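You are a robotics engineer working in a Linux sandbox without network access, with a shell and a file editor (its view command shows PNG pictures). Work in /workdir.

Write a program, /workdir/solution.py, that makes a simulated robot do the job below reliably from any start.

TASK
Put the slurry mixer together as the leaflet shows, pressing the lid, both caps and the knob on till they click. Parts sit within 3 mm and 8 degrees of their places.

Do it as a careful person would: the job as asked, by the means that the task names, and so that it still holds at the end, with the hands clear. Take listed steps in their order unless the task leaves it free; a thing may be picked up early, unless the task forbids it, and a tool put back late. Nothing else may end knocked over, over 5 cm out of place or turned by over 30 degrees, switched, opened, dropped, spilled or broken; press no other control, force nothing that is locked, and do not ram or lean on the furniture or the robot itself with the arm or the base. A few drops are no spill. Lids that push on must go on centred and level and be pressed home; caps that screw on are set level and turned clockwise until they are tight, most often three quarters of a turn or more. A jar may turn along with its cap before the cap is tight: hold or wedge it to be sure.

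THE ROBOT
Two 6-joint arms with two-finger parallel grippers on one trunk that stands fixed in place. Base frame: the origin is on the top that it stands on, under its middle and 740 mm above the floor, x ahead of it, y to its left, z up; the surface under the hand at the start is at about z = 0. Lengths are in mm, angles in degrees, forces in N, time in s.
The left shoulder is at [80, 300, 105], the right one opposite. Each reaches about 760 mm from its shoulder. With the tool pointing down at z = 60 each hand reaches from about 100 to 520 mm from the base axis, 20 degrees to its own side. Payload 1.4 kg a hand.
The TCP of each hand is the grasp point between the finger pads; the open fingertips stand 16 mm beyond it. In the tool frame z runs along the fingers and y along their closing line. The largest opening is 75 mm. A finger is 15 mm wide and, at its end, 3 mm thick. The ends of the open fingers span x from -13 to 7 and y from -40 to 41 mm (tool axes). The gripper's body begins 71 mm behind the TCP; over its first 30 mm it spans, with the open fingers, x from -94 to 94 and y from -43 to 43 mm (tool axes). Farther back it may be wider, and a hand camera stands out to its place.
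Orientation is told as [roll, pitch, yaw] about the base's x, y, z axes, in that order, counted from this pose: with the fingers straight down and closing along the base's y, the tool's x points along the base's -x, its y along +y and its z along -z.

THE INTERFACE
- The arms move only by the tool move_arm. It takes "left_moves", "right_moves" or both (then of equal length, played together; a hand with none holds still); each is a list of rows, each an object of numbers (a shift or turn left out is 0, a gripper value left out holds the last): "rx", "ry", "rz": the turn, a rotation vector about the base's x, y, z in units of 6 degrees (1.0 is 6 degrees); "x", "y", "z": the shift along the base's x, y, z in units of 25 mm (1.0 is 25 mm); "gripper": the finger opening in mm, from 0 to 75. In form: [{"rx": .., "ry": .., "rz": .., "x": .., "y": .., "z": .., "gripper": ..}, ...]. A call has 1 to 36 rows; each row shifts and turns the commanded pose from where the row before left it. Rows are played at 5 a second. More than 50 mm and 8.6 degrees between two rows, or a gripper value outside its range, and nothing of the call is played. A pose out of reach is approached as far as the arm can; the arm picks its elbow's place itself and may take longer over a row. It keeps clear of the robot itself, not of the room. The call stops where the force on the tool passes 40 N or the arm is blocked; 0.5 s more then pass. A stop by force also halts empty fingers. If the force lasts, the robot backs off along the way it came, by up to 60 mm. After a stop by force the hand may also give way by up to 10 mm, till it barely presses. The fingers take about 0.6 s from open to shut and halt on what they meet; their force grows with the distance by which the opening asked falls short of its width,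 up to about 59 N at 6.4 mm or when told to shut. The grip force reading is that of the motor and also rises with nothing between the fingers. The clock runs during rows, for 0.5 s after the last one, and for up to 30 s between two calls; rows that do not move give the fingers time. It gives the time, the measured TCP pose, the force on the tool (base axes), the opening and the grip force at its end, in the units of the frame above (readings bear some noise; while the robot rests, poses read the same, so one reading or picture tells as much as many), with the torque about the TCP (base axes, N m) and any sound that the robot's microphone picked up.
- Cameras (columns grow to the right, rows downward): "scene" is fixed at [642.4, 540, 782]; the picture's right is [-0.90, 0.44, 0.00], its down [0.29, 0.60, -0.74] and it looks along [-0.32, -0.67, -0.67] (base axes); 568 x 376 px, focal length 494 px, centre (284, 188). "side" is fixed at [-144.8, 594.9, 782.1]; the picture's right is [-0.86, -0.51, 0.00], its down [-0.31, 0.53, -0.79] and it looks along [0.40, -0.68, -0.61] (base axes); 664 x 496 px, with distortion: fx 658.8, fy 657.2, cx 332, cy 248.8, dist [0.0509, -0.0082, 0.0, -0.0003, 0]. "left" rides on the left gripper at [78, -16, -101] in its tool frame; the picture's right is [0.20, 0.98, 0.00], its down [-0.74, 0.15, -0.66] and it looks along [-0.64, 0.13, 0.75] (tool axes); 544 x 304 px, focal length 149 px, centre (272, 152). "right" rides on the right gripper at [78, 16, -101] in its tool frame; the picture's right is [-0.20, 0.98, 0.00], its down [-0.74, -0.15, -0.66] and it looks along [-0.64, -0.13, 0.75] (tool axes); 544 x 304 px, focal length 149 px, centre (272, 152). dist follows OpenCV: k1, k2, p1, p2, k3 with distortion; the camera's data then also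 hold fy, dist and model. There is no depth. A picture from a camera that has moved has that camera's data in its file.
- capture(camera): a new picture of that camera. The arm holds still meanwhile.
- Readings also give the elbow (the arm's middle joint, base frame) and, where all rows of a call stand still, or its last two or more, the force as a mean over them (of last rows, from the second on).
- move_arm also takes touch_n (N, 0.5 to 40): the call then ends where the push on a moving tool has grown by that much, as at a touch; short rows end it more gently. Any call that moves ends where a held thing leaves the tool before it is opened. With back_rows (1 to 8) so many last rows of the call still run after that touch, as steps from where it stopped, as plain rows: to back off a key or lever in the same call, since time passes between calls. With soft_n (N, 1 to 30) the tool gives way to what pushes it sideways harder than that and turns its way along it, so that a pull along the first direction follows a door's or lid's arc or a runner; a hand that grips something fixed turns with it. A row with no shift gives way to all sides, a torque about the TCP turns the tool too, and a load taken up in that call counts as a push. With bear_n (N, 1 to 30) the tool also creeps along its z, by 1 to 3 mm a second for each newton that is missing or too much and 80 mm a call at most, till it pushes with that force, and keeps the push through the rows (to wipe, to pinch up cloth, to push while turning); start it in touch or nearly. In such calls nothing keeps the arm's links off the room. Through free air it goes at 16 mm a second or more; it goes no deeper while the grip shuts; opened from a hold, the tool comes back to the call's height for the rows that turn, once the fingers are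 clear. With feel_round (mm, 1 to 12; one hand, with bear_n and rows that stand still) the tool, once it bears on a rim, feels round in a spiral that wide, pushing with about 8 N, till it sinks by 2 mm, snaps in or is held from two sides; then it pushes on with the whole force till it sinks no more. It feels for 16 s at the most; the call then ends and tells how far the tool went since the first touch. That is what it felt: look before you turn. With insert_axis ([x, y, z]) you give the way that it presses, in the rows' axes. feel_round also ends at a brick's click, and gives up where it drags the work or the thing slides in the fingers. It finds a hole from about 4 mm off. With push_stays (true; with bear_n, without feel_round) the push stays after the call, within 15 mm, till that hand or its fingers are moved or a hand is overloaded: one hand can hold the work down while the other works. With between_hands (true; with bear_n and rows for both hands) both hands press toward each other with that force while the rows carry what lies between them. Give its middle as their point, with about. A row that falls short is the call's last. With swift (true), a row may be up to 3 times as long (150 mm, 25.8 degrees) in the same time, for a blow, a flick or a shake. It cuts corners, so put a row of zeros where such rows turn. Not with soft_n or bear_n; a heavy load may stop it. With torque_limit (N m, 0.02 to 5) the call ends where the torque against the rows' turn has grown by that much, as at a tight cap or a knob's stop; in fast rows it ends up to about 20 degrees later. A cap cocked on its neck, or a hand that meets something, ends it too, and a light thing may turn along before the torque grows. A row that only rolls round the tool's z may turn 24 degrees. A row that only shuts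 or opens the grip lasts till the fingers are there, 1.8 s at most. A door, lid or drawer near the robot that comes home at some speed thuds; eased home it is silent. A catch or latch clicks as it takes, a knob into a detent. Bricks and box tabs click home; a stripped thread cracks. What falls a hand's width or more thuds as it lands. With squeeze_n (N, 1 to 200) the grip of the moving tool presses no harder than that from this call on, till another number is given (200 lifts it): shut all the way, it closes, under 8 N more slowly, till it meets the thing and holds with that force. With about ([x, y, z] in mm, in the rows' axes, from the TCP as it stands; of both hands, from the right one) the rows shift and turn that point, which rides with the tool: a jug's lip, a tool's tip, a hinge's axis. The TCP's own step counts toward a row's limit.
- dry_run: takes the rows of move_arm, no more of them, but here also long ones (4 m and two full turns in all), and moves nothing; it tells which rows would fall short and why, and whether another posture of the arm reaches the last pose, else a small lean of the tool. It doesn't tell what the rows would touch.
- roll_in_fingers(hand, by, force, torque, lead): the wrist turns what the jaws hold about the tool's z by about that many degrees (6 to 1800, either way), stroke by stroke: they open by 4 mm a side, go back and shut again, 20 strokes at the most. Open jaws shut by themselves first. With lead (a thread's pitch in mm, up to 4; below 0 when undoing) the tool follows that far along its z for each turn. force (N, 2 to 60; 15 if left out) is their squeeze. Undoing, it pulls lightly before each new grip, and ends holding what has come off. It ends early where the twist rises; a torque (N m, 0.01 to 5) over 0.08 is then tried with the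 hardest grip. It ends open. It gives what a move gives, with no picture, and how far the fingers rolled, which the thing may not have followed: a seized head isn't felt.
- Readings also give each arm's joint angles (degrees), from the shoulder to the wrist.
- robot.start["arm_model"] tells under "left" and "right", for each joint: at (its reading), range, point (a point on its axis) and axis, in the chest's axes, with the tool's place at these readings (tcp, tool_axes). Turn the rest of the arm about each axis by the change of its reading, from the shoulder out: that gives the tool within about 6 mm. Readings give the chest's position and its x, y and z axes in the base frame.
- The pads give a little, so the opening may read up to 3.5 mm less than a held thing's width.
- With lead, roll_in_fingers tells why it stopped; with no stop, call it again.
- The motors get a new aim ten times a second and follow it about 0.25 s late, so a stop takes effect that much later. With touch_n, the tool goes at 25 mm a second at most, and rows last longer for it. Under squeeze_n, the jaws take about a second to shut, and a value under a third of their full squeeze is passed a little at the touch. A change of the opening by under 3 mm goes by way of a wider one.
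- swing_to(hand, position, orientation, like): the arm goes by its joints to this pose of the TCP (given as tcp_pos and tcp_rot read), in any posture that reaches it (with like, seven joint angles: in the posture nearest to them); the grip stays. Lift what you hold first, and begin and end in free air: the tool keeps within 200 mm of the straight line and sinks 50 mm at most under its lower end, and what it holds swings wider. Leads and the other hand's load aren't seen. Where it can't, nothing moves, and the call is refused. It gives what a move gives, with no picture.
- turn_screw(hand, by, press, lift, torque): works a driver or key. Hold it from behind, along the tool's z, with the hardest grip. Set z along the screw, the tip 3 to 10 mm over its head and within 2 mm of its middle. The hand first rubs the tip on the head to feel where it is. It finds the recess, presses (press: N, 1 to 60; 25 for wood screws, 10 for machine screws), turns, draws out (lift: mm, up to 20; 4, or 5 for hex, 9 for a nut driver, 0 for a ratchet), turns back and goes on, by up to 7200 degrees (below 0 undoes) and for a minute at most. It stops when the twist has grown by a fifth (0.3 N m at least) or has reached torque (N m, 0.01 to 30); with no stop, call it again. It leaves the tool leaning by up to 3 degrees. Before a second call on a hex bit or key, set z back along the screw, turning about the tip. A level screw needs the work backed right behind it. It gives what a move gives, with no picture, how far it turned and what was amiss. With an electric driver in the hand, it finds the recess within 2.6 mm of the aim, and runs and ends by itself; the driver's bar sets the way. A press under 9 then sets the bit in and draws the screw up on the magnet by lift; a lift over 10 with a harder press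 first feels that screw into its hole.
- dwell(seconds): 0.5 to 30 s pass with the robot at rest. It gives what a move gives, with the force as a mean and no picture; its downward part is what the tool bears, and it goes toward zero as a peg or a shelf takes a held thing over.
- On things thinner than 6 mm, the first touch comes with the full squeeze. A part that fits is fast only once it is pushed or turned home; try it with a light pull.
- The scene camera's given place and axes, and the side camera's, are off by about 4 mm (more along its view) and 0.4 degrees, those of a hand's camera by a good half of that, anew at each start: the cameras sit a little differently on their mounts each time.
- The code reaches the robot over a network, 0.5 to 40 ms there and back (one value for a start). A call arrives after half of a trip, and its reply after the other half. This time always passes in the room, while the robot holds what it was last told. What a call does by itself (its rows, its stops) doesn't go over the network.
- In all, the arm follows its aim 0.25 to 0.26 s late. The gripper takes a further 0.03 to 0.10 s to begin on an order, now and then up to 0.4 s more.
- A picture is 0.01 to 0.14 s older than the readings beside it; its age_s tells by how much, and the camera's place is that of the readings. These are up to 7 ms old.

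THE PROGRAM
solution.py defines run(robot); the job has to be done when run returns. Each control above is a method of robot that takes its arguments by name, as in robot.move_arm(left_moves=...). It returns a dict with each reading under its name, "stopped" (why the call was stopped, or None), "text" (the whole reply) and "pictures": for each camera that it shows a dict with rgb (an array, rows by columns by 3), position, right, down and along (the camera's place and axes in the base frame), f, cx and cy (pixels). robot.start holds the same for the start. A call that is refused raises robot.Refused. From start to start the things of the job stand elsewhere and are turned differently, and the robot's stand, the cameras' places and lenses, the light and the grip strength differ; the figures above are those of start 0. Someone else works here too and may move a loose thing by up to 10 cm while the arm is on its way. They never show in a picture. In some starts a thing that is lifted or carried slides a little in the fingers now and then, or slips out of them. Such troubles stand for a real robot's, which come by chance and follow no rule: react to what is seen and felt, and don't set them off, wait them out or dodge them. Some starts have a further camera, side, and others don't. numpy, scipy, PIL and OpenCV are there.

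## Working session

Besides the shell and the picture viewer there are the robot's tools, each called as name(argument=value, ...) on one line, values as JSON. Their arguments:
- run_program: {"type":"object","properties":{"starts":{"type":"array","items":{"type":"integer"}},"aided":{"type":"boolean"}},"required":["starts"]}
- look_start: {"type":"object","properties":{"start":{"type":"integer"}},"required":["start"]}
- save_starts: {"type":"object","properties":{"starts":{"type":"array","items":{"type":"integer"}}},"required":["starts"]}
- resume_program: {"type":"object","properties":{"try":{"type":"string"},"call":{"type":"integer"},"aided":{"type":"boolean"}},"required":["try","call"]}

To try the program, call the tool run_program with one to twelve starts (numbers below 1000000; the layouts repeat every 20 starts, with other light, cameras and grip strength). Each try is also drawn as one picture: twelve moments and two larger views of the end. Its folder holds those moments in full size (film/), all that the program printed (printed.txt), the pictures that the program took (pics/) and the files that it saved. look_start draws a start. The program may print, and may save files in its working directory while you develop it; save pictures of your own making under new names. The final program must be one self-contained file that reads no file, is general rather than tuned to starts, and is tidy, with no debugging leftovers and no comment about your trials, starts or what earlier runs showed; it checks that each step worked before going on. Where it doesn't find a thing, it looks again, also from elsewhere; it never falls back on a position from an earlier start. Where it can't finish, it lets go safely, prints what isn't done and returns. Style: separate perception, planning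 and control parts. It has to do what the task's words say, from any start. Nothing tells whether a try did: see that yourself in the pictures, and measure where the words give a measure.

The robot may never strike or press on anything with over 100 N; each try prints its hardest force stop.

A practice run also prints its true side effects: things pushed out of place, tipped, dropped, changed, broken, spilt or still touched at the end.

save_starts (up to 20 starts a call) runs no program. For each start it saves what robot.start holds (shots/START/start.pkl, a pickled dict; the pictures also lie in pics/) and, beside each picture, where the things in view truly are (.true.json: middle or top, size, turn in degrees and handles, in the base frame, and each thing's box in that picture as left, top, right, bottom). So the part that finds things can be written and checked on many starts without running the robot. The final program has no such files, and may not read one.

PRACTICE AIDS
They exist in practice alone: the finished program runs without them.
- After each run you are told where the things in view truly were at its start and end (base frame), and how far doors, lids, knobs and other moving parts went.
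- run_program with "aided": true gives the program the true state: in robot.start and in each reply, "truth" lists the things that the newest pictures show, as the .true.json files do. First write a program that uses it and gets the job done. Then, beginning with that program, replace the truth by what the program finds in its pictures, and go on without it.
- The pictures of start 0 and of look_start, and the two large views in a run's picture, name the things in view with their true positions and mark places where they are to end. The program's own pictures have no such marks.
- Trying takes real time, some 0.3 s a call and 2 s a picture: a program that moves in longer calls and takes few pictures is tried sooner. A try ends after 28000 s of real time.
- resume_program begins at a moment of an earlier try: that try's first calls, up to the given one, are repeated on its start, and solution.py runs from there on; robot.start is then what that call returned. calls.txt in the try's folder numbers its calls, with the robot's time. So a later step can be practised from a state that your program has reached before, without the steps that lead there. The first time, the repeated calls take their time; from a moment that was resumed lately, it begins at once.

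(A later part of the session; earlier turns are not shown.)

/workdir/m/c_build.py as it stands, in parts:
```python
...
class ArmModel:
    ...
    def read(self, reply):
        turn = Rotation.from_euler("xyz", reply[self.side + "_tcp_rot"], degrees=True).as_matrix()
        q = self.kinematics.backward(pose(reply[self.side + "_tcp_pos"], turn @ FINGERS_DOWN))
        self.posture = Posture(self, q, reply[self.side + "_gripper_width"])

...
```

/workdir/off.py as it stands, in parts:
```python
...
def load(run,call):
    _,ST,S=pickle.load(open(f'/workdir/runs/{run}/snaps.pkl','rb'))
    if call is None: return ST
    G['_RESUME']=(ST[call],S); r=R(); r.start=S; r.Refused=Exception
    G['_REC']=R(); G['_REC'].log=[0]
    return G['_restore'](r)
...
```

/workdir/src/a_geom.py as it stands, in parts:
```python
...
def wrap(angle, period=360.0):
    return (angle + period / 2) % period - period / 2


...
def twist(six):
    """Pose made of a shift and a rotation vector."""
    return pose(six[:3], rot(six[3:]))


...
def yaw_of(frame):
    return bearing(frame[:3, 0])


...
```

```bash
cd /workdir && cat m/b_shapes.py m/e_find.py m/z_dev.py; cat off.py rp.py n.sh
```

```text
# ======================================================================
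# Models: the parts
# ======================================================================

class Shape:
    """A rigid thing's edges, the convex solids that hide what lies behind it, and its bulk.

    An edge sample is a point, a direction and a radius. With a radius it stands for
    the outline of a round bar about that point, which depends on the point of view.
    """

    def __init__(self):
        self.samples = np.zeros((0, 7))
        self.solids = []
        self.tubes = []

    def _add(self, points, directions, radius=0.0):
        directions = np.broadcast_to(unit(np.asarray(directions, float)), points.shape)
        rows = np.c_[points, directions, np.full(len(points), radius)]
        self.samples = np.r_[self.samples, rows]
        return self

    def circle(self, radius, z, at=(0, 0), arc=(0, 360)):
        count = int(np.radians(arc[1] - arc[0]) * min(radius / 2.4, 10)) + 1
        angles = arc[0] + (np.arange(count) + 0.5) / count * (arc[1] - arc[0])
        return self._add(radius * heading(angles) + (*at, z), heading(angles + 90))

    def line(self, start, end, radius=0.0):
        start, end = np.array(start, float), np.array(end, float)
        count = int(np.clip(norm(end - start) / 2.2, 1, 24))
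        points = start + np.outer((np.arange(count) + 0.8) / (count + 0.6), end - start)
        for r in (radius, -radius) if radius else (0.0,):
            self._add(points, end - start, r)
        return self

    def square(self, side, z):
        corners = side / np.sqrt(2) * heading(np.arange(45, 360, 90)) + z * UP
        for k in range(4):
            self.line(corners[k - 1], corners[k])
        return self

    def solid(self, corners):
        corners = np.array(corners, float)
        planes = np.unique(ConvexHull(corners).equations.round(4), axis=0)
        middle = corners.mean(0)
        self.solids.append((planes, middle, norm(corners - middle, axis=1).max(), corners))
        return self

    def prism(self, outline, low, high):
        return self.solid(np.r_[outline + low * UP, outline + high * UP])

    def bulk(self, radius, low, high, at=(0, 0), bore=-1e3):
        self.tubes.append((*at, bore, radius, low, high))
        return self

    def drum(self, radius, low, high, at=(0, 0)):
        self.circle(radius, low, at).circle(radius, high, at).line((*at, low), (*at, high), radius)
        self.prism(radius * heading(np.arange(0, 360, 15)) + (*at, 0), low, high)
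        return self.bulk(radius, low, high, at)

    def grounded(self, frame):
        """A pose raised or lowered until the shape rests on the table."""
        return raised(frame, 0.5 - apply(frame, self.samples[:, :3])[:, 2].min())

    def edges_from(self, eye):
        """Points and directions of all edges for an eye at this place in the shape's frame."""
        points, along, radius = self.samples[:, :3], self.samples[:, 3:6], self.samples[:, 6:]
        across = eye - points
        across = across - along * np.sum(across * along, 1, keepdims=True)
        sine = np.minimum(abs(radius) / (norm(across, axis=1, keepdims=True) + 1e-9), 1.0)
        across = unit(across)
        offset = abs(radius) * sine * across + radius * np.sqrt(1 - sine ** 2) * np.cross(along, across)
        return points + offset, along, sine[:, 0] < 0.95

    def hides(self, points, eye, margin):
        """Which points lie behind a solid, grown by margin. All in the shape's frame."""
        hidden = np.zeros(len(points), bool)
        rays = unit(points - eye)
        for planes, middle, reach, _ in self.solids:
            miss = norm(middle - eye) ** 2 - (rays @ (middle - eye)) ** 2
            near = np.flatnonzero(~hidden & (miss < (reach + 3) ** 2))
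            if not len(near):
                continue
            at_point = points[near] @ planes[:, :3].T + planes[:, 3] - margin
            slope = (planes[:, :3] @ eye + planes[:, 3] - margin) - at_point
            crossing = -at_point / np.where(abs(slope) < 1e-9, 1e-9, slope)
            enters = np.where(slope <= -1e-9, crossing, 0.0).max(1).clip(0)
            leaves = np.where(slope > -1e-9, crossing, 1.0).min(1).clip(max=1)
            hidden[near] = enters < leaves
        return hidden

    def distance(self, points):
        """How far points in the shape's frame are from its bulk; below zero inside."""
        nearest = np.inf
        for x, y, bore, radius, low, high in self.tubes:
            out = np.hypot(points[..., 0] - x, points[..., 1] - y)
            out = np.maximum(out - radius, bore - out)
            over = np.maximum(points[..., 2] - high, low - points[..., 2])
            gap = np.hypot(out.clip(0), over.clip(0)) + np.maximum(out, over).clip(max=0)
            nearest = np.minimum(nearest, gap)
        return nearest


SQUARE_HOLE = 9.0
SHAFT_FOOT, SHAFT_TOP = -18.0, 135.0       # from the underside of its collar
LEAFLET_LEAN = rot((0, -60, 0))            # x runs up the sheet, z out of it
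AXIS, SPOUT, CRANK_PIN = (0.0, 0.0), (0.0, -34.0), (42.0, 0.0)


def jug_shape():
    jug = Shape().circle(47.8, 0.8).circle(44.5, 3.0).circle(47.4, 110.0).circle(44.5, 110.0)
    jug.line((0, 0, 8), (0, 0, 108), 47.4).prism(47 * heading(np.arange(0, 360, 15)), 0.8, 3.0)
    jug.drum(10.1, 3.0, 23.7).circle(4.5, 23.7).bulk(48, 0, 110, bore=44.5)
    jug.line((79.4, 0, 42), (79.4, 0, 84), 5.6)
    for z in (26.4, 96.6):
        jug.line((52, 0, z), (68, 0, z), 5.6).solid(list(itertools.product((48, 78), (-4, 4), (z - 4, z + 4))))
    for x in (55, 67, 79):
        jug.bulk(8, 20, 103, (x, 0))
    return jug.prism(6 * heading(np.arange(0, 360, 45)) + (79.4, 0, 0), 30, 93)


def shaft_shape():
    shaft = Shape().drum(4.0, SHAFT_FOOT + 0.6, 0.3).drum(8.6, 0.3, 4.2)
    bar = 4 * np.sqrt(2) * heading(np.arange(45, 360, 90))
    tip = 0.45 * bar + SHAFT_TOP * UP
    for corner, end in zip(bar, tip):
        shoulder = corner + (SHAFT_TOP - 4) * UP
        shaft.line(corner + 5 * UP, corner + 90 * UP).line(corner + 90 * UP, shoulder).line(shoulder, end)
    shaft.solid(np.r_[bar + 4 * UP, bar + (SHAFT_TOP - 4) * UP, tip])
    return shaft.square(3.6, SHAFT_TOP).bulk(5.5, 0, SHAFT_TOP)


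def beater_shape():
    beater = Shape().drum(8.5, 0.8, 29.8).square(SQUARE_HOLE, 29.8)
    bend = [(26.3 + 7.75 * x, 9.5 + 7.75 * z) for x, z, _ in heading(np.arange(-90, 91, 30))]
    loop = [(10, 2.0), *bend, (10, 17.0)]
    for arm in heading(np.arange(0, 360, 90)):
        for (r0, z0), (r1, z1) in zip(loop, loop[1:]):
            beater.line(r0 * arm + z0 * UP, r1 * arm + z1 * UP, 1.8)
        for r in (14, 23, 33):
            beater.bulk(2 + r / 16, 0, 18.5, r * arm[:2])
    return beater


def crank_shape():
    crank = Shape().drum(10.7, 0.8, 12.0).square(SQUARE_HOLE, 12.0).drum(2.8, 7.5, 24.0, CRANK_PIN)
    for z in (0.8, 7.5):
        crank.line((10, 7, z), (43.3, 7, z)).line((10, -7, z), (43.3, -7, z))
        crank.circle(7, z, (43.3, 0), (-90, 90))
    for x in (16, 25, 34, 43):
        crank.bulk(7.5, 0, 7.5, (x, 0))
    end = 7 * heading(np.arange(-90, 91, 30)) + (43.3, 0, 0)
    return crank.prism(np.r_[end, [(0, 7, 0), (0, -7, 0)]], 0.8, 7.5)


def lid_shape():
    lid = Shape().drum(48.6, 6.6, 12.2).drum(14.0, 12.2, 24.9).circle(9.3, 24.9)
    return lid.drum(6.4, 12.2, 18.7, SPOUT).circle(4.6, 18.7, SPOUT).bulk(44.5, 0, 7)


# Ranges of hue, saturation and brightness, with the table's colour taken as white.
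Paint = namedtuple("Paint", "hue saturation brightness")
ANY_HUE = (0, 360)
CLEAR = Paint(ANY_HUE, (0, 1), (0, 9))
BLACK = Paint(ANY_HUE, (0, 0.35), (0, 0.68))
WHITE = Paint(ANY_HUE, (0, 0.2), (0.75, 9))
METAL = Paint(ANY_HUE, (0, 0.3), (0.2, 9))
WOOD = Paint((22, 40), (0.25, 0.62), (0.55, 9))
TEAL = Paint((160, 195), (0.35, 1), (0.15, 9))
BLUE = Paint((208, 238), (0.35, 1), (0.2, 9))
ORANGE = Paint((8, 26), (0.48, 1), (0.4, 9))
YELLOW = Paint((35, 54), (0.42, 1), (0.35, 9))

# Where a part is held: between which heights, how wide it is there, and about which upright line.
Waist = namedtuple("Waist", "low high width at", defaults=[AXIS])
# core: points that show the paint from any side. period: the turn after which it looks the same.
Kind = make_dataclass("Kind", "name shape paint core period height waist".split(), eq=False)


def ring(radius, z):
    return radius * heading(np.arange(0, 360, 45)) + z * UP


JUG = Kind("jug", jug_shape(), CLEAR, ring(7, 20), 360, 110, None)
STAND = Kind("shaft stand", Shape().drum(27.9, 0.8, 21.5), WOOD, ring(20, 15), 0, 22, None)
SHAFT = Kind("shaft", shaft_shape(), METAL, np.outer(range(10, 130, 15), UP), 90, 135, Waist(92, 135, 8))
BEATER = Kind("beater", beater_shape(), BLACK, ring(4, 18), 90, 30, Waist(17, 30, 17))
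SPACER = Kind("spacer", Shape().drum(8.7, 0.8, 11.8).square(SQUARE_HOLE, 11.8),
              YELLOW, ring(6, 5), 90, 12, Waist(0, 12, 17))
LID = Kind("lid", lid_shape(), TEAL, ring(25, 10), 360, 26, Waist(12, 26, 28))
SPOUT_CAP = Kind("spout cap", Shape().drum(10.35, 0.8, 14.2), BLUE, ring(5, 8), 0, 15, Waist(0, 15, 21))
BUSH = Kind("bush", Shape().drum(8.85, 0.8, 14.0).drum(12.3, 14.0, 23.4).square(SQUARE_HOLE, 23.4),
            WHITE, ring(8.5, 20), 90, 24, Waist(12.5, 24, 24))
CRANK = Kind("crank", crank_shape(), METAL, ring(3, 4) + (25, 0, 0), 360, 24, Waist(7.5, 24, 6, CRANK_PIN))
SHAFT_CAP = Kind("shaft cap", Shape().drum(10.15, 0.8, 14.1), BLACK, ring(5, 8), 0, 15, Waist(0, 15, 21))
KNOB = Kind("knob", Shape().drum(10.6, 0.8, 26.4), ORANGE, ring(5, 14), 0, 28, Waist(8, 28, 22))
# The leans at which the parts that tumble easily can come to rest after a fall, as far as their outlines differ.
TUMBLES = {SPACER: [90], BUSH: [75, 90, 180], SPOUT_CAP: [90], SHAFT_CAP: [90], KNOB: [90]}

# A gate is a place where a part has to be lined up: on which part's axis, and from
# which height to which the part's own origin then goes down there.
Gate = namedtuple("Gate", "host at touch through")
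# seat: the part's place in its host's frame. play: how far it can be off that once it sits.
Step = namedtuple("Step", "kind host seat play gates clicks")
SNUG = [0.15, 0.15, 0.3, 0.3, 0.3, 1.5]
SLACK = [0.15, 0.15, 0.3, 0.3, 0.3, 4.0]
OVER_SHAFT = Gate(SHAFT, AXIS, SHAFT_TOP, SHAFT_TOP - 16)
STEPS = [
    Step(SHAFT, JUG, (0, 0, 24), [0.3, 0.3, 0.2, 1.5, 1.5, 6], [Gate(JUG, AXIS, 42, 24)], False),
    Step(BEATER, SHAFT, (0, 0, 4.3), SLACK, [OVER_SHAFT], False),
    Step(SPACER, SHAFT, (0, 0, 34.7), SNUG, [OVER_SHAFT], False),
    Step(BEATER, SHAFT, (0, 0, 46.4), SLACK, [OVER_SHAFT], False),
    Step(LID, JUG, (0, 0, 102.5), SNUG, [OVER_SHAFT, Gate(JUG, AXIS, 110, 102.5)], True),
    Step(SPOUT_CAP, LID, (*SPOUT, 12.5), SNUG, [Gate(LID, SPOUT, 19, 12.5)], True),
    Step(BUSH, SHAFT, (0, 0, 90.5), SNUG, [OVER_SHAFT, Gate(LID, AXIS, 25, 12)], False),
    Step(CRANK, SHAFT, (0, 0, 114.5), [0.2, 0.2, 0.3, 0.5, 3, 3], [Gate(SHAFT, AXIS, SHAFT_TOP, 115)], False),
    Step(SHAFT_CAP, SHAFT, (0, 0, 126.5), SNUG, [Gate(SHAFT, AXIS, SHAFT_TOP, 127)], True),
    Step(KNOB, CRANK, (*CRANK_PIN, 7.5), SNUG, [Gate(CRANK, CRANK_PIN, 24, 8)], True),
]


# ======================================================================
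# Perception: finding things on the table
# ======================================================================

def patches(view, kind):
    """Pixel and rough place of each patch of colour that could be this part."""
    _, _, boxes, middles = cv2.connectedComponentsWithStats(view.painted(kind.paint).astype(np.uint8))
    places, depths = view.on_level(middles, kind.core[0, 2])
    width = 2 * kind.shape.tubes[0][3]
    for (x, y, w, h, area), uv, place, depth in list(zip(boxes, middles, places, depths))[1:]:
        whole = view.open[y:y + h, x:x + w].min() > 0
        size = np.sqrt(area * depth / norm(place - view.frame()[:3, 3])) * depth / view.focal / width
        inside = np.all((place[:2] > WORK_AREA[0]) & (place[:2] < WORK_AREA[1]))
        if whole and inside and 0.55 < size < 1.1 + kind.height / 80:
            yield uv, place


def calibrate_roughly(views):
    """Take the largest errors out of the arm models, with the brightly coloured parts as marks."""
    marks, candidates = [], {}
    for kind in (LID, KNOB, SPOUT_CAP, SPACER):
        found = [(view, uv, place) for view in views for uv, place in patches(view, kind)]
        if len(found) >= 3:
            places = np.array([place for *_, place in found])
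            closeness = np.exp(-(cdist(places, places) / 30) ** 2)
            crowd = [sum(other is view and norm(p - place) < 100 for other, _, p in found)
                     for view, _, place in found]
            middle = places[np.argmax(closeness @ (1 / np.array(crowd) ** 2))]
            marks.append(Thing(kind).put(pose(middle), [30, 30, 1, 0, 0, 0]))
            candidates[marks[-1]] = found
    free = [mark.shift for mark in marks] + [e for arm in {v.arm: 0 for v in views} for e in arm.errors]
    for tolerance in (20, 10, 5, 3, 2):
        sightings = []
        for mark, view in itertools.product(marks, views):
            pixels = [uv for seen_in, uv, _ in candidates[mark] if seen_in is view]
            if pixels:
                uv = min(pixels, key=lambda p: norm(p - view.project(mark.position)))
                weight = 0.3 if mark.kind is LID else 1.0
                sightings.append(Sighting(view, mark, np.zeros((2, 3)), uv, np.eye(2), weight))
        solve(sightings, free, tolerance)


class Sweep:
    """Many pictures laid onto planes. Edges that truly lie in a plane add up there."""

    CELL = 1.5
    RIM = 110       # cells of padding, enough for the longest part

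    def __init__(self, views, area=WORK_AREA):
        self.views, self.corner = views, area[0]
        xs, ys = (np.arange(low, high, self.CELL) for low, high in area.T)
        self.grid = np.stack(np.meshgrid(xs, ys, 0.0), -1)[:, :, 0].astype(np.float32)
        self.layers = {}

    def laid_on(self, plane):
        total, count = 0.0, 0.03
        for view in self.views:
            seen = cv2.transform(self.grid, (inverse(view.frame()) @ plane)[:3])
            uv = view.pixels(seen).astype(np.float32)
            weight = sample(view.open, uv) * (view.focal / seen[..., 2].clip(150)) ** 2
            total = total + grain_of(*slopes(sample(view.rgb, uv)), 4.0) * weight[..., None]
            count = count + weight[..., None]
        return (total / count).astype(np.float32)

    def layer(self, z):
        if z not in self.layers:
            rim = (self.RIM, self.RIM)
            self.layers[z] = np.pad(self.laid_on(pose(z * UP)), (rim, rim, (0, 0)))
        return self.layers[z]

    def match(self, shape, frame):
        """For every cell, how well the level edges of a shape match when it is moved there."""
        eye = apply(inverse(frame), 1e4 * UP)
        points, along, keep = shape.edges_from(eye)
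        points, along = apply(frame, points), along @ frame[:3, :3].T
        keep = np.flatnonzero(keep & (abs(along[:, 2]) < 0.5))
        rows, columns = self.grid.shape[:2]
        total = np.zeros((rows, columns), np.float32)
        for point, direction in zip(points[keep], -doubled(unit(along[keep, :2]))):
            x, y = np.round(point[:2] / self.CELL).astype(int) + self.RIM
            layer = self.layer(1 + 2.25 * round((point[2] - 1) / 2.25))
            total += cv2.transform(layer[y:y + rows, x:x + columns], direction[None])
        return total / len(keep)

    def guesses(self, kind, lie):
        """Where a part that lies this way may be, the likeliest place first."""
        period = kind.period if abs(lie[2, 2]) > 0.99 else 360
        yaws = np.arange(0, max(period, 1), 6.0)
        scores = np.array([self.match(kind.shape, upright((0, 0, 0), yaw) @ lie) for yaw in yaws])
        best = np.where(MAST.distance(self.grid) > 0, scores.max(0), -1)
        peaks = np.argwhere(best >= cv2.dilate(best, np.ones((7, 7))))
        for row, column in peaks[np.argsort(-best[tuple(peaks.T)])]:
            origin = upright(self.grid[row, column], yaws[scores[:, row, column].argmax()])
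            yield Thing(kind).put(origin, on_table(1.5, 5), lie=lie)

    def find(self, kind, others, lie=np.eye(4)):
        """The likeness of the best match for a part where none of the others is, and that match."""
        guesses = (g for g in self.guesses(kind, lie) if not any(overlap(g, other) for other in others))
        guesses = sorted(itertools.islice(guesses, 30), key=lambda g: -likeness(best_views(self.views, g, 4), g))
        results = [(fit(best_views(self.views, g, 6), g, others, 100), g) for g in guesses[:3]]
        return max(results, key=lambda result: result[0], default=(0.0, None))

    def find_fallen(self, part, others):
        """The same for a part that may have tumbled, and rolled some way from where it was."""
        def rate(rival):
            score = fit(best_views(self.views, rival, 10), rival, others, 200)
            on_its_side = rival.lie[0, 2]       # it then hides some of its outline in its own shadow
            return score + 0.08 * on_its_side - min(norm(rival.position - part.position) / 2500, 0.12)

        kind, rivals = part.kind, []
        lies = [np.eye(4)] + [kind.shape.grounded(tipped(kind, lean)) for lean in TUMBLES[kind]]
        for found in [part] + [self.find(kind, others, lie)[1] for lie in lies]:
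            if found and all(norm(found.origin[:3, 3] - rival.origin[:3, 3]) > 4 for rival in rivals):
                rivals += [Thing(kind).put(found.origin @ turned(yaw), on_table(3, 20), lie=lie)
                           for lie, yaw in itertools.product(lies, range(0, 360, 60))]
        score, best = max(zip(map(rate, rivals), rivals), key=lambda result: result[0])
        if not kind.period:
            top, bottom = (unevenness(self.views, best, z, others) for z in (kind.height - 1, 0.8))
            _note('ends', top, bottom)
            best.lie = best.lie @ tipped(kind, 180 * (top > bottom))
        return score, best


def tipped(kind, lean):
    """A part's pose when it is tipped about its middle."""
    return twist((0, 0, kind.height / 2, 0, lean, 0)) @ pose(-kind.height / 2 * UP)


def unevenness(views, thing, z, others):
    """How much the brightness varies over an end of a part: little on a plain end, much on one with a hole."""
    face = apply(thing.frame(), np.concatenate([ring(radius, z) for radius in (2, 5, 7.3)]))
    total, count = 0.1 * 300, 300.0        # an end that is not seen counts as halfway between
    for view in views:
        if view.shows(face, [thing, *others]).all():
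            uv = view.project(face)
            shades, weight = sample(view.hsv, uv)[:, 2], min(cv2.contourArea(uv[-8:].astype(np.float32)), 60) ** 2
            total, count = total + weight * shades.std() / (shades.mean() + 0.15), count + weight
    return total / count


def leaflet_foot(views, nearest, y):
    """How far ahead the leaning leaflet stands at this y, if that shows, or else the nearest it can be."""
    sweep = Sweep(views, np.array([(20, y - 110), (170, y + 110)]))
    xs = nearest + np.arange(0, 44, 2)
    scores = [np.mean(sweep.laid_on(pose((x, 0, 0), LEAFLET_LEAN)) ** 2) for x in xs]
    _note('leaflet', nearest, (1000 * np.array(scores)).astype(int))
    return xs[np.argmax(scores)] if max(scores) > 1.5 * min(scores) else nearest


def enough(kind):
    """The least likeness that counts as a find: less for see-through things, more for a plain wooden disc."""
    return {JUG: 0.3, BEATER: 0.32, STAND: 0.5}.get(kind, 0.36)


def overlap(thing, other):
    core = apply(inverse(other.frame()) @ thing.frame(), thing.kind.core)
    return other.shape.distance(core).min() < 0


def best_views(views, thing, count):
    core = apply(thing.frame(), thing.kind.core)
    return sorted(views, key=lambda v: -sample(v.open, v.project(core)) @ v.detail(core))[:count]




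import pickle as _pickle, time as _time, re as _re, os as _os
np.set_printoptions(precision=2, suppress=True, linewidth=200)
class Recorder:
    def __init__(s, robot):
        s._r = robot; s.start = robot.start; s.Refused = robot.Refused; s.log = [('start', {}, robot.start)]
    def __getattr__(s, name):
        def call(**kw):
            try: o = getattr(s._r, name)(**kw)
            except s.Refused as e:
                s.log.append((name, kw, {'refused': str(e)})); _note('REFUSED', str(e)); raise
            s.log.append((name, kw, o))
            if name not in ('capture', 'dry_run'):
                extra = [l for l in o['text'].split('\n') if not _re.match(r'(left|right)_|chest|time|(left|right) joints', l)]
                if extra: _note('TEXT', *extra)
            return o
        return call
_NOTES = []
def _note(*a):
    _NOTES.append('%d %s' % (len(_REC.log) - 1, ' '.join('%.2f' % x if isinstance(x, float) else str(x) for x in a)))
def _truth(name):
    for _, _, o in _REC.log[::-1][:1]:
        return [(t['centre'], t['yaw'], t['tilt'], t['foot_top_z']) for t in o.get('truth', []) if t['name'].endswith(name)]
def _yaws(scene):
    j = yaw_of(scene.the(JUG).frame())
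    bs = sorted([t for t in scene.things if t.kind is BEATER], key=lambda t: t.position[2])
    est = [float(wrap(yaw_of(t.frame()) - j, 90)) for t in [scene.the(CRANK), scene.the(SHAFT)] + bs]
    T = {}
    for _, _, o in _REC.log[-2:]:
        for t in o.get('truth', []): T[t['name'] + (str(1 + (t['centre'][2] > 65)) if t['name'] == 'wire beater' else '')] = t['yaw']
    tr = [wrap(T[k] - T['mixer jug'], 90) if k in T and 'mixer jug' in T else 99 for k in ('mixer crank', 'square shaft', 'wire beater1', 'wire beater2', 'beater spacer', 'shaft bush')]
    return 'est c%.1f s%.0f b%.0f %.0f' % tuple(est) + ' | true c%.0f s%.0f b%.0f %.0f sp%.0f bu%.0f' % tuple(tr)
_SNAPS = []
def _snap(views, things):
    n = len(_REC.log) - 1
    held = [t for t in things if isinstance(t.parent, ArmModel)] or things[-1:]
    c = apply(held[0].frame(), (0, 0, -18 * (held[0].kind is SHAFT and isinstance(held[0].parent, ArmModel))))
    for k, v in enumerate(views):
        _SNAPS.append((n - len(views) + 1 + k, v.project(c), [v.project(apply(t.frame(), v.outline(t, things)[0])) for t in things]))
_KINDS = {k.name: k for k in (JUG, STAND, SHAFT, BEATER, SPACER, LID, SPOUT_CAP, BUSH, CRANK, SHAFT_CAP, KNOB)}
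_STATES = {}
def _state(job):
    s = job.scene
    return dict(done=len(job.done), fence=float(s.fence), homes=np.array(s.homes).tolist(), things=[(t.kind.name, t.origin.tolist(), t.shift.sigma.tolist(), t.shift.value.tolist(), -2 if t.parent is s.right else s.things.index(t.parent) if t.parent else -1, t.lie.tolist()) for t in s.things],
        arms=[([e.value.tolist() for e in a.model.errors], a.aim.tolist(), [a.band.tolist(), a.middle.tolist()], a.model.mount.tolist(), a.model.q.tolist(), a.model.opening) for a in (job.eye, job.hand)])
def _save(job):
    _STATES[len(_REC.log) - 1] = _state(job); _note('SAVE', len(job.done), 'cpu %.0f' % _time.process_time())
_RESUME = None
def _restore(robot):
    if _RESUME is None: return None
    st, start = _RESUME
    robot.start = start
    job = Job(robot); s = job.scene
    job.done = STEPS[:st['done']]; s.fence = st['fence']; s.homes = list(np.array(st['homes']))
    s.things = [Thing(_KINDS[t[0]]) for t in st['things']]
    for t, (_, o, sg, v, p, lie) in zip(s.things, st['things']):
        t.put(np.array(o), sg, s.right if p == -2 else None if p < 0 else s.things[p], np.array(lie)); t.shift.value = np.array(v)
    for a, (er, c, b, m, q, op) in zip((job.eye, job.hand), st['arms']):
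        for e, v in zip(a.model.errors, er): e.value = np.array(v)
        a.aim, (a.band, a.middle), a.model.mount = np.array(c), np.array(b), np.array(m); a.model.posture = Posture(a.model, np.array(q), op)
    return job
_run = run
def run(robot):
    global _REC
    _REC = Recorder(robot)
    try: _run(_REC)
    except Exception as e:
        import traceback; _note('CRASH', traceback.format_exc()[-900:]); print('CRASH', repr(e))
    finally:
        _note('END cpu %.0f' % _time.process_time())
        _pickle.dump(_REC.log, open('log.pkl', 'wb')); open('notes.txt', 'w').write('\n'.join(_NOTES) + '\n')
        _pickle.dump((_SNAPS, _STATES, _REC.start), open('snaps.pkl', 'wb'))
import pickle,glob,numpy as np,sys
G={}
exec(''.join(open(f).read() for f in sorted(glob.glob('/workdir/m/[a-z]_*.py'))),G)
class R: pass
def load(run,call):
    _,ST,S=pickle.load(open(f'/workdir/runs/{run}/snaps.pkl','rb'))
    if call is None: return ST
    G['_RESUME']=(ST[call],S); r=R(); r.start=S; r.Refused=Exception
    G['_REC']=R(); G['_REC'].log=[0]
    return G['_restore'](r)
globals().update({k:v for k,v in G.items() if not k.startswith('__')})
# rp.py RUN UPTO [FROM]: replay a dev run's replies through the present code and print its notes
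import pickle,glob,sys,re,numpy as np
G={}
exec(''.join(open(f).read() for f in sorted(glob.glob('/workdir/m/[a-z]_*.py'))),G)
L=pickle.load(open(f'/workdir/runs/{sys.argv[1]}/log.pkl','rb')); N=int(sys.argv[2]); F=int(sys.argv[3]) if len(sys.argv)>3 else 0
class Done(BaseException): pass
class Fake:
    class Refused(Exception): pass
    start=L[0][2]; n=0
    def __getattr__(s,name):
        def call(**kw):
            Fake.n+=1
            if Fake.n>N or L[Fake.n][0]!=name: print('end at',Fake.n,name); raise Done
            return L[Fake.n][2]
        return call
G['_REC']=G['Recorder'](Fake())
try: G['_run'](G['_REC'])
except Done: pass
for l in G['_NOTES']:
    if int(l.split()[0])>=F and 'drift' not in l: print(re.sub(r' +',' ',l)[:220])
# n.sh run from to [exclude]
awk -v a=$2 -v b=$3 '$1+0>=a && $1+0<=b' runs/$1/notes.txt | grep -v "${4:-xxxx}" | sed 's/  */ /g; s/\[ /[/g; s/ \]/]/g; s/\.0\([],)]\)/\1/g' | cut -c1-${5:-230}
```

```bash
cd /workdir && ls runs/048 runs/047; sh n.sh 048/$(ls runs/048 | grep 340 | head -1) 0 130 'settle\|drift\|find ' 200 | head -120
```

```text
ls: cannot access 'runs/048': No such file or directory
ls: cannot access 'runs/047': No such file or directory
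ls: cannot access 'runs/048': No such file or directory
awk: fatal: cannot open file `runs/048//notes.txt' for reading: No such file or directory
```

```bash
cd /workdir && ls runs | tail -30; sh n.sh $(ls runs | grep '048.*340' | head -1) 0 130 'settle\|drift\|find ' 200 | head -120
```

```text
042_start316
042_start317
042_start318
042_start319
043_start310
044_start319
045_start310
045_start319
045_start321
045_start322
045_start323
045_start324
045_start325
045_start327
045_start330
045_start331
046_start324
047_start310
048_start340
048_start344
048_start346
048_start348
048_start349
048_start352
048_start353
048_start354
048_start355
048_start356
048_start357
048_start358
24 RESYNC right [-0.1 -0.86 1.93 0.58 -0.38 -0.17] [5. 34. 39. 83. 85. -90.]
46 leaflet 516.00 [57 63 72 85 103 123 119 96 78 65 55 48 42 38 35 32 30 29 27 26 25 24]
46 SAVE 0 cpu 58
46 SAVE 0 cpu 63
46 grasp shaft 36.30 True tilt 50 [47. 22. 86. 28. 121. 29.] [8. -35. 133. 54. 47. -54.]
49 confirm shaft 0.62 [-1.2 0.13 0. 0.07 -0.1 -2.88]
50 down [1.72 0.96 3.24 0.34 -0.07 0.5]
51 confirm shaft 0.73 [1.33 0.01 0. 0.09 -0.78 -2.8]
52 down [-0.1 -0.76 -0.58 0.07 -0.04 0.11]
53 grip 7.20
55 hold 0.64 0.65 [0.09 0.06 -2.04 2.13 0.72 2.08] [-0.01 0.17 -3.26 2.2 1. 2.21] 7.20
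58 hold 0.48 0.60 [0.41 -0.05 -1.06 1.8 0.35 1.72] [0.36 0.16 -3.2 0.01 1.74 0.15] 7.20
58 watch jug 0.27 [0.37 -0.35 -0. 0. 0. -0.] shaft 0.69 [-0.21 -0.4 0.16 0.22 0.04 -2.95]
58 jugmatch 1 0.27 [0.27] [242.46 -178.72 0.]
62 hold 0.57 0.58 [0.06 -0.3 3.92 -3.57 -1.66 -3.46] [0.06 -0.28 3.98 -4.27 -1.65 -4.05] 7.20
62 watch jug 0.33 [-0.42 0.71 0. 0. 0. 1.02] shaft 0.57 [0.65 -0.02 -0.34 -0.02 0.07 0.55]
62 jugmatch 2 0.33 [0.33, 0.26] [243.26 -178.17 0.]
65 watch jug 0.35 [-0.65 0.5 0. 0. 0. 1.84] shaft 0.52 [-0.32 -0.09 -0.29 0.1 -0.35 0.88]
65 jugmatch 2 0.35 [0.33, 0.38] [243.1 -177.9 0.]
65 lined [2.43 0.84 6.24] miss [0.76 -1.07 -1.34 -0.73 0.22 -0.25]
71 watch jug 0.35 [-0.12 -0.3 0. 0. 0. 1.19] shaft 0.48 [-0.09 -0.35 0.37 0.36 -0.14 -0.36]
71 jugmatch 2 0.35 [0.33, 0.37] [243.07 -177.76 0.]
71 lined [-0.51 -1.58 4.29] miss [-1.39 0.81 0.93 -0.1 -0.11 0.03]
75 watch jug 0.34 [-0.13 -0.04 0. 0. 0. 0.94] shaft 0.48 [0.17 0.26 -0.15 -0.27 0.11 0.01]
75 jugmatch 2 0.34 [0.34, 0.35] [243.14 -177.74 0.]
75 lined [0.87 2.72 3.05] miss [1.12 -0.83 0.2 -0.14 -0.55 0.07]
79 watch jug 0.36 [-0.05 -0.07 0. 0. 0. 1.42] shaft 0.48 [0.09 0.12 -0.1 -0.18 0.12 0.04]
79 jugmatch 2 0.36 [0.35, 0.39] [243.09 -177.81 0.]
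79 lined [-0.46 -1.09 2.76] miss [-1.41 0.61 -0.15 0.06 -0.05 -0.01]
80 in [-0.28 -0.1 -18.47] [1.3, -1.6, 3.6]
82 watch jug 0.31 [-0.05 -0.34 0. 0. 0. 0.19] shaft 0.42 [0.15 -0.03 -0.29 -0.13 0.22 0.46]
82 jugmatch 2 0.31 [0.31, 0.32] [243. -177.74 0.]
82 seen [0.04 0.72 -18.51] [([247, -177, 83], -8, 0, [6, 159])]
86 watch jug 0.34 [0.12 -0.14 0. 0. 0. -0.54] shaft 0.65 [0.21 -0.02 0.07 -0.04 -0.08 -0.87]
86 jugmatch 2 0.34 [0.3, 0.43] [243.04 -177.85 0.]
86 sits shaft 0.65 [0.65 0.62 0.6 0.56 0.54 0.55 0.54 0.54] 0.55
86 placed shaft [([247, -177, 83], -8, 0, [6, 159])] [([241, -196, 55], -107, 0, [0, 110])]
88 SAVE 1 cpu 69
88 grasp beater 48.72 True tilt 30 [77. -14. 139. 24. 95. 8.] [34. -32. 142. 38. 90. -2.]
93 confirm beater 0.67 [-0.01 -0.01 -0. -0. 0. -0.1]
94 down [0.19 0.64 -0.01 0.11 0.24 0.08]
95 confirm beater 0.66 [-0. -0.01 -0. -0. -0. 0.01]
96 down [-0.34 1.33 0.23 0.17 0.21 0.15]
97 grip 16.90
99 hold 0.68 0.68 [0.1 -0. -0.77 -0.33 -0.08 0.36] [0.15 0. -0.93 -0.27 -0.21 0.35] 16.90
102 hold 0.71 0.71 [0.1 0.01 -0.2 0.11 0.04 0.05] [0.1 0.01 -0.22 0.13 -0.01 0.04] 16.90
102 watch jug 0.36 [0.28 0.02 -0. -0. 0. -0.13] shaft 0.65 [0.09 0.02 0. 0.03 0.08 1.99] beater 0.71 [-0.03 0.01 0.02 -0.02 -0. -0.01]
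102 jugmatch 1 0.36 [0.36] [243.17 -178.03 0.]
106 hold 0.63 0.63 [-0.32 0.03 0.32 -0.91 -0.47 0.07] [-0.32 0.03 0.33 -0.91 -0.46 0.06] 16.90
106 watch jug 0.37 [-0.06 0.19 0. 0. 0. 1.64] shaft 0.40 [0.1 0.14 0.07 -0.25 0.04 0.31] beater 0.63 [-0.09 0.05 0.03 -0.01 0.04 0.03]
106 jugmatch 2 0.37 [0.35, 0.42] [243.39 -177.72 0.]
109 watch jug 0.38 [0.01 0.21 0. 0. 0. 2.18] shaft 0.44 [0.11 0.17 0.14 -0.24 -0.02 -0.48] beater 0.70 [0.41 0.16 -0.25 -0.56 0.46 -0.15]
109 jugmatch 2 0.38 [0.35, 0.43] [243.4 -177.79 0.]
109 lined [1.82 0.68 9.02] miss [-0.6 1.33 1.32 0.43 0.21 0.3]
114 watch jug 0.42 [0.15 0.21 0. 0. -0. 2.22] shaft 0.43 [0.16 0.2 0.05 -0.23 -0.07 -0.08] beater 0.71 [0.23 0.1 -0.15 -0.3 0.19 -0.19]
114 jugmatch 2 0.42 [0.39, 0.46] [243.38 -177.93 0.]
114 lined [0.64 0.15 3.] miss [-0.31 0.22 0.03 0.26 -0.09 0.12]
115 in [0.17 1.35 -19.67] [0.8, 0.2, 0.1]
117 watch jug 0.38 [-0.1 0.28 0. 0. 0. 2.05] shaft 0.39 [0.05 0.26 0.01 -0.28 0.42 0.77] beater 0.71 [-0.05 -0.04 -0.01 0.05 -0.07 -0.12]
117 jugmatch 2 0.38 [0.36, 0.38] [243.48 -177.69 0.]
117 seen [-0.81 1.01 -19.65] [([245, -177, 154], 176, 0, [139, 170]), ([367, 26, 15], -46, 0, [0, 30])]
122 watch jug 0.38 [0.2 0.22 -0. 0. 0. 2.21] shaft 0.42 [0.2 0.08 0.09 -0.22 -0.02 -1.21]
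122 jugmatch 2 0.38 [0.35, 0.42] [243.39 -177.98 0.]
122 sits beater 0.40 [0.4 0.37 0.3 0.24 0.2 0.18 0.17 0.16] 0.20
122 placed beater [([247, -176, 43], 176, 0, [28, 59]), ([367, 26, 15], -46, 0, [0, 30])] [([241, -196, 55], -107, 0, [0, 110])]
124 SAVE 2 cpu 77
124 grasp spacer 46.12 True tilt 35 [46. 48. 64. 31. 87. -6.] [45. -33. 141. 41. 110. 29.]
129 confirm spacer 0.78 [0.02 0.01 0. -0. -0. 1.35]
130 down [-0.52 0.68 -0.6 -0.08 0.22 -0.12]
```

```bash
cd /workdir && cat > jy.py <<'E'
import glob,re,sys
from off import *
for d in sorted(glob.glob('runs/0[34]*')):
    try:
        ST=load(d[5:],None); N=open(d+'/notes.txt').read()
    except Exception as e: continue
    tr=re.findall(r'placed .*\[\(\[[^\]]*\], (-?[\d.]+), [\d.]+, \[0(?:\.0)?, 110(?:\.0)?\]\)\]',N)
    lid=re.findall(r'placed lid \[\(\[[^\]]*\], (-?[\d.]+)',N)
    if not tr: continue
    t=float(tr[0]); out=[]
    for c,st in ST.items():
        j=[x for x in st['things'] if x[0]=='jug'][0]
        out.append(float(wrap(yaw_of(np.array(j[1])@twist(np.array(j[3])))-t)))
    print(d[5:],t,float(tr[-1])-t,'|',' '.join('%.0f'%x for x in out),'| lid',lid and round(float(wrap(float(lid[-1])-t))))
E
timeout 300 python3 jy.py
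```

```text
030_start104 -100.0 0.0 | -1 -1 -0 -0 -1 -1 -1 -0 -0 -0 | lid 0
030_start107 -160.0 0.0 | -1 -4 -5 -6 -5 -1 -2 -1 -1 -1 | lid 0
030_start111 9.0 0.0 | 0 -0 0 0 0 -0 -0 0 0 0 | lid -3
030_start113 -90.0 1.0 | 1 1 1 1 1 1 1 1 0 1 | lid 1
031_start104 -100.0 0.0 | -1 -0 -0 -1 -1 -0 -1 -0 -0 -0 | lid 0
031_start107 -160.0 0.0 | -1 -1 -1 -1 -1 -1 -2 -1 -1 -1 | lid 1
031_start120 -107.0 0.0 | 0 0 0 0 -0 -0 -0 0 -1 -0 | lid 1
031_start122 114.0 0.0 | 1 2 1 2 1 1 2 1 2 2 | lid 3
032_start140 -107.0 0.0 | -0 -1 0 -0 -0 -1 -1 0 -0 0 | lid 0
032_start141 -90.0 0.0 | -0 -0 -1 -1 -1 -1 -1 -1 -1 -1 -1 | lid 0
032_start142 114.0 0.0 | 1 1 2 1 1 1 1 1 1 1 | lid 1
032_start143 -90.0 0.0 | 0 0 -0 0 0 0 0 0 1 0 | lid 0
032_start144 -100.0 0.0 | -1 -1 -0 -0 -1 -0 -1 -1 -0 0 | lid 0
032_start145 -94.0 0.0 | 1 0 0 0 0 0 0 -0 0 -0 | lid -1
032_start146 -88.0 0.0 | -1 -1 -1 -1 -1 -1 -1 -1 -1 -1 -1 | lid -1
032_start147 -160.0 0.0 | -1 -4 -1 -2 -2 -1 -1 -1 -1 -1 | lid 1
032_start148 75.0 -1.0 | 1 1 1 1 1 1 1 0 0 0 | lid 0
032_start149 -92.0 0.0 | 1 1 1 1 1 1 1 1 1 1 | lid 1
032_start150 -87.0 0.0 | -1 -1 -1 -1 -1 -1 -1 -1 -1 -1 | lid 0
032_start151 9.0 0.0 | -0 1 -0 0 -0 -0 -0 -1 -0 -0 | lid -1
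034_start5215 -90.0 0.0 | -0 -1 -1 -1 -0 -1 -0 -1 -1 -1 -1 | lid -1
034_start7700 -107.0 1.0 | 0 1 0 0 1 0 -0 1 -0 0 | lid 0
034_start7701 -90.0 0.0 | -0 -0 -1 -0 -1 -0 -0 -1 -1 -0 -0 | lid 0
035_start160 -107.0 0.0 | 0 -5 0 0 -0 -0 -0 -0 -0 -0 | lid 1
035_start161 -90.0 0.0 | -0 -0 -0 -0 -0 -1 -0 -1 -1 -1 -1 | lid 0
035_start162 114.0 0.0 | 1 1 1 1 1 1 1 1 1 1 | lid 1
035_start163 -90.0 0.0 | 1 0 1 0 -0 -0 1 0 -0 0 | lid 0
035_start164 -100.0 0.0 | -1 -1 -1 -1 -1 -1 -0 -0 -1 -0 | lid -1
035_start167 -160.0 0.0 | -1 -1 -1 -2 -2 -1 -1 -1 -1 -1 | lid 1
035_start169 -92.0 1.0 | 1 1 1 1 1 1 1 1 0 1 | lid 0
035_start174 -83.0 0.0 | -0 -0 -0 0 -0 -0 0 -0 -0 -0 -0 | lid 0
035_start175 -90.0 0.0 | -1 -1 -1 -1 -1 -1 -1 -1 -1 -1 -1 | lid -1
035_start178 -2.0 0.0 | 1 1 1 0 0 0 1 0 1 1 | lid -2
036_start165 -94.0 0.0 | 1 1 0 1 0 0 0 0 0 -0 | lid 0
036_start168 75.0 -1.0 | 1 1 1 1 1 1 1 1 1 1 | lid -1
036_start170 -87.0 0.0 | -1 -1 -1 -1 -1 -1 -2 -1 -1 -1 | lid 1
036_start171 9.0 0.0 | 0 1 0 0 -0 0 -0 -0 0 -0 | lid -2
036_start172 -76.0 1.0 | 1 1 1 1 1 1 1 1 1 1 | lid 1
036_start173 -90.0 0.0 | 1 1 1 1 0 1 0 1 1 0 | lid 1
036_start176 -116.0 0.0 | -2 -3 -2 -2 -2 -2 -2 -2 -2 -2 | lid 0
036_start177 -89.0 0.0 | -0 -0 -1 -1 -0 0 -1 -0 -1 -1 | lid 0
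036_start182 114.0 0.0 | 1 1 | lid []
036_start187 -160.0 0.0 | -1 -4 -2 -2 -2 -2 -2 -1 -1 -2 | lid 1
037_start166 -88.0 0.0 | -1 -1 -1 -1 -1 -1 -1 -1 -1 -1 -1 | lid 0
037_start179 -86.0 0.0 | -1 -1 -1 -2 -2 -2 -1 -1 -1 -1 | lid 0
037_start182 114.0 0.0 | 1 1 0 0 0 1 1 1 1 1 | lid 6
037_start200 -107.0 0.0 | 0 -2 -4 -0 -0 0 0 0 0 0 | lid 0
037_start201 -90.0 0.0 | -0 -0 -0 -0 -0 -0 -0 -1 -1 -0 -0 | lid 0
037_start203 -90.0 0.0 | 1 1 | lid []
037_start204 -100.0 0.0 | -0 -1 -1 -1 -1 -1 -1 -1 -1 -1 | lid 0
037_start205 -94.0 0.0 | 1 1 1 1 0 1 0 0 0 0 | lid 0
037_start207 -160.0 0.0 | -1 -1 -2 -2 -2 -2 -2 -2 -1 -2 | lid 1
037_start208 75.0 0.0 | 1 2 1 1 1 1 1 1 1 1 | lid -1
037_start209 -92.0 0.0 | 1 1 1 1 1 1 1 1 1 1 | lid 0
037_start210 -87.0 0.0 | -1 -1 -1 -1 -2 -1 -2 -1 -1 -1 | lid 0
038_start211 9.0 0.0 | -0 1 -0 -0 -0 1 -0 0 0 -0 | lid -1
038_start212 -76.0 0.0 | 1 1 1 1 1 0 0 0 1 1 | lid 1
038_start213 -90.0 0.0 | 1 1 1 1 1 1 1 0 1 1 | lid 0
038_start214 -83.0 0.0 | 0 0 -0 -0 -1 -0 0 -0 0 -0 0 | lid 0
038_start215 -89.0 0.0 | -2 -2 -0 -0 -0 -1 -0 -0 -0 -1 -0 | lid 2
038_start216 -116.0 0.0 | -2 -4 -2 -2 -2 -2 -2 -2 -2 -2 | lid 0
038_start217 -89.0 0.0 | -0 -1 -0 -0 -0 -1 -1 -1 -1 -1 | lid 0
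038_start218 -2.0 0.0 | 1 1 1 1 1 1 0 1 1 0 | lid -1
038_start219 -86.0 1.0 | -1 -1 -2 -1 -2 -2 -3 -2 -1 -1 | lid 0
038_start222 114.0 0.0 | 1 1 1 1 1 1 1 1 1 1 | lid 2
038_start223 -90.0 0.0 | 0 -0 0 0 -1 -0 0 0 -0 0 | lid 1
038_start226 -88.0 0.0 | -1 -1 -1 -1 -1 -1 -1 -1 -2 -2 -1 | lid -1
039_start240 -107.0 0.0 | 0 -4 -0 0 -0 -0 -0 -0 -0 0 | lid 1
039_start241 -90.0 0.0 | -0 -0 -1 -0 -0 -1 -0 -1 -0 -0 -0 | lid -1
039_start243 -90.0 0.0 | 0 -0 0 0 0 0 0 0 -0 -0 | lid 0
039_start244 -100.0 0.0 | -1 -1 -1 -1 -1 -1 -1 -1 -1 -2 | lid -1
039_start245 -94.0 0.0 | 1 1 -0 0 0 0 1 0 0 0 | lid 0
039_start247 -160.0 0.0 | -1 -1 -1 -1 -2 -1 | lid 1
039_start248 75.0 0.0 | 1 1 1 1 1 1 1 1 1 1 | lid 0
039_start249 -92.0 1.0 | 1 1 1 1 1 1 1 1 1 1 | lid -1
039_start250 -87.0 -2.0 | -1 -1 -1 -1 -1 -1 -3 -3 -3 -2 | lid 0
039_start251 9.0 0.0 | -0 0 0 -0 -0 -0 -0 -1 0 -0 | lid -3
039_start255 -90.0 0.0 | -1 -1 -1 -1 -1 -1 -1 -2 -1 -1 -2 | lid 0
039_start256 -116.0 0.0 | -2 -3 -2 -2 -2 -2 -2 -2 -2 -2 | lid 0
042_start247 -160.0 0.0 | -1 -1 -2 -2 -2 -2 -1 -1 -1 -1 | lid 1
042_start304 -100.0 0.0 | -1 -1 -1 -1 -1 -1 -1 -1 -0 -0 | lid -1
042_start310 -87.0 0.0 | -1 -1 -1 -1 -2 -1 | lid 0
042_start311 9.0 0.0 | -0 0 -0 -0 -1 -0 -0 -0 0 -0 | lid 0
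042_start312 -76.0 1.0 | 1 1 1 1 1 1 1 0 1 1 | lid 0
042_start313 -90.0 0.0 | 1 1 1 1 1 1 1 1 1 1 | lid 1
042_start314 -83.0 0.0 | 0 0 -0 -0 -0 -1 1 -0 0 -0 0 | lid 0
042_start315 -90.0 0.0 | -1 -1 -1 -1 -1 -1 -1 -1 -1 -1 -1 | lid 0
042_start316 -116.0 0.0 | -2 -2 -2 -2 -2 -2 -2 -2 -2 -2 | lid 1
042_start317 -89.0 0.0 | 0 -1 -1 -0 -0 -0 -1 -0 -0 -1 | lid 0
042_start318 -2.0 0.0 | 1 1 1 1 1 1 1 1 1 1 | lid -1
042_start319 -86.0 0.0 | -1 -1 -1 -2 -1 -2 -2 -1 -2 -1 | lid 0
045_start310 -87.0 0.0 | -1 -1 -1 -1 -1 -1 -2 -1 -1 -1 | lid 0
045_start319 -86.0 0.0 | -1 -1 -1 -1 -1 -1 -2 -1 -2 -2 | lid 0
045_start321 -90.0 0.0 | -0 -0 -0 -0 -0 -0 -0 -1 -0 0 -0 | lid -1
045_start322 114.0 0.0 | 1 0 1 1 1 1 1 1 1 1 | lid 2
045_start323 -90.0 0.0 | 0 -0 1 0 0 0 -0 0 0 0 | lid 0
045_start324 -100.0 0.0 | -1 -1 -1 -1 -1 -1 -0 -1 -1 -1 | lid -1
045_start325 -94.0 0.0 | 1 1 0 0 1 1 1 1 1 1 | lid 0
045_start327 -160.0 0.0 | -1 -4 -1 -1 -1 -1 -2 -1 -1 -1 | lid 0
045_start330 -87.0 0.0 | -1 -1 -1 -1 -2 -1 -1 -1 -1 -1 | lid 0
045_start331 9.0 0.0 | -0 1 0 -1 -1 1 -0 -0 -0 -0 | lid -1
046_start324 -100.0 0.0 | -1 -1 -1 | lid []
047_start310 -87.0 0.0 | -1 -2 | lid []
048_start340 -107.0 0.0 | -0 9 12 10 12 12 12 11 11 12 | lid 12
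048_start344 -100.0 0.0 | -1 -1 -0 -1 -1 -0 -0 -1 -1 -0 | lid -1
048_start346 -88.0 0.0 | -1 -1 -1 -1 -1 -1 -1 -2 -1 -1 -2 | lid 0
048_start348 75.0 0.0 | 1 1 1 1 1 1 1 1 0 1 | lid -7
048_start349 -92.0 1.0 | 1 1 1 1 1 1 1 1 1 1 | lid 0
048_start352 -76.0 0.0 | 1 1 1 1 1 0 1 0 0 0 | lid 0
048_start353 -90.0 0.0 | 1 1 1 0 1 1 1 1 -0 0 | lid 1
048_start354 -83.0 0.0 | 0 0 -0 -0 -0 -0 -0 -0 0 | lid -1
048_start355 -90.0 0.0 | -1 -1 -1 -1 -1 -1 -1 -1 -1 -2 -1 | lid 0
048_start356 -116.0 0.0 | -2 -3 -2 -2 -2 -2 -2 -2 -1 -2 | lid 0
048_start357 -89.0 0.0 | 0 -1 -0 -0 -1 1 -1 | lid 0
048_start358 -2.0 0.0 | 1 1 1 0 1 0 0 0 0 0 | lid -1
```

```bash
cd /workdir && cat sn.py && python3 sn.py runs/048_start340 "[58,61,62,78,79,122]" 90 3 3
```

```text
# sn.py run from to [radius scale cols]
from mont import *
import pickle
run=sys.argv[1];L=pickle.load(open(run+'/log.pkl','rb'));SN=pickle.load(open(run+'/snaps.pkl','rb'))[0]
sel=eval(sys.argv[2]);r,s,cols=(list(map(int,sys.argv[3:]))+[50,4,4][len(sys.argv)-3:])[:3]
ims=[];lab=[]
for n,c,P in SN:
    if not (sel[0]<=n<=sel[1] if isinstance(sel,tuple) else n in sel): continue
    p=list(L[n][2]['pictures'].values())[0]['rgb']
    im=cv2.resize((255*(np.asarray(p)[...,::-1]/255)**.8).astype('u1'),None,fx=s,fy=s,interpolation=cv2.INTER_CUBIC)
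    for k,U in enumerate(P):
        for u in U: cv2.circle(im,tuple(((u+.5)*s-.5).round().astype(int).tolist()),1 if s>2 else 0,[(0,0,255),(0,255,0),(255,0,255),(0,255,255)][k%4],-1)
    if r:
        u=np.clip(c,r,np.array([544,304])-r);x,y=((u-r)*s).astype(int);im=im[y:y+2*r*s,x:x+2*r*s]
    ims.append(im);lab.append(n)
mont(ims,'v/a.png',cols,1,lab)
```

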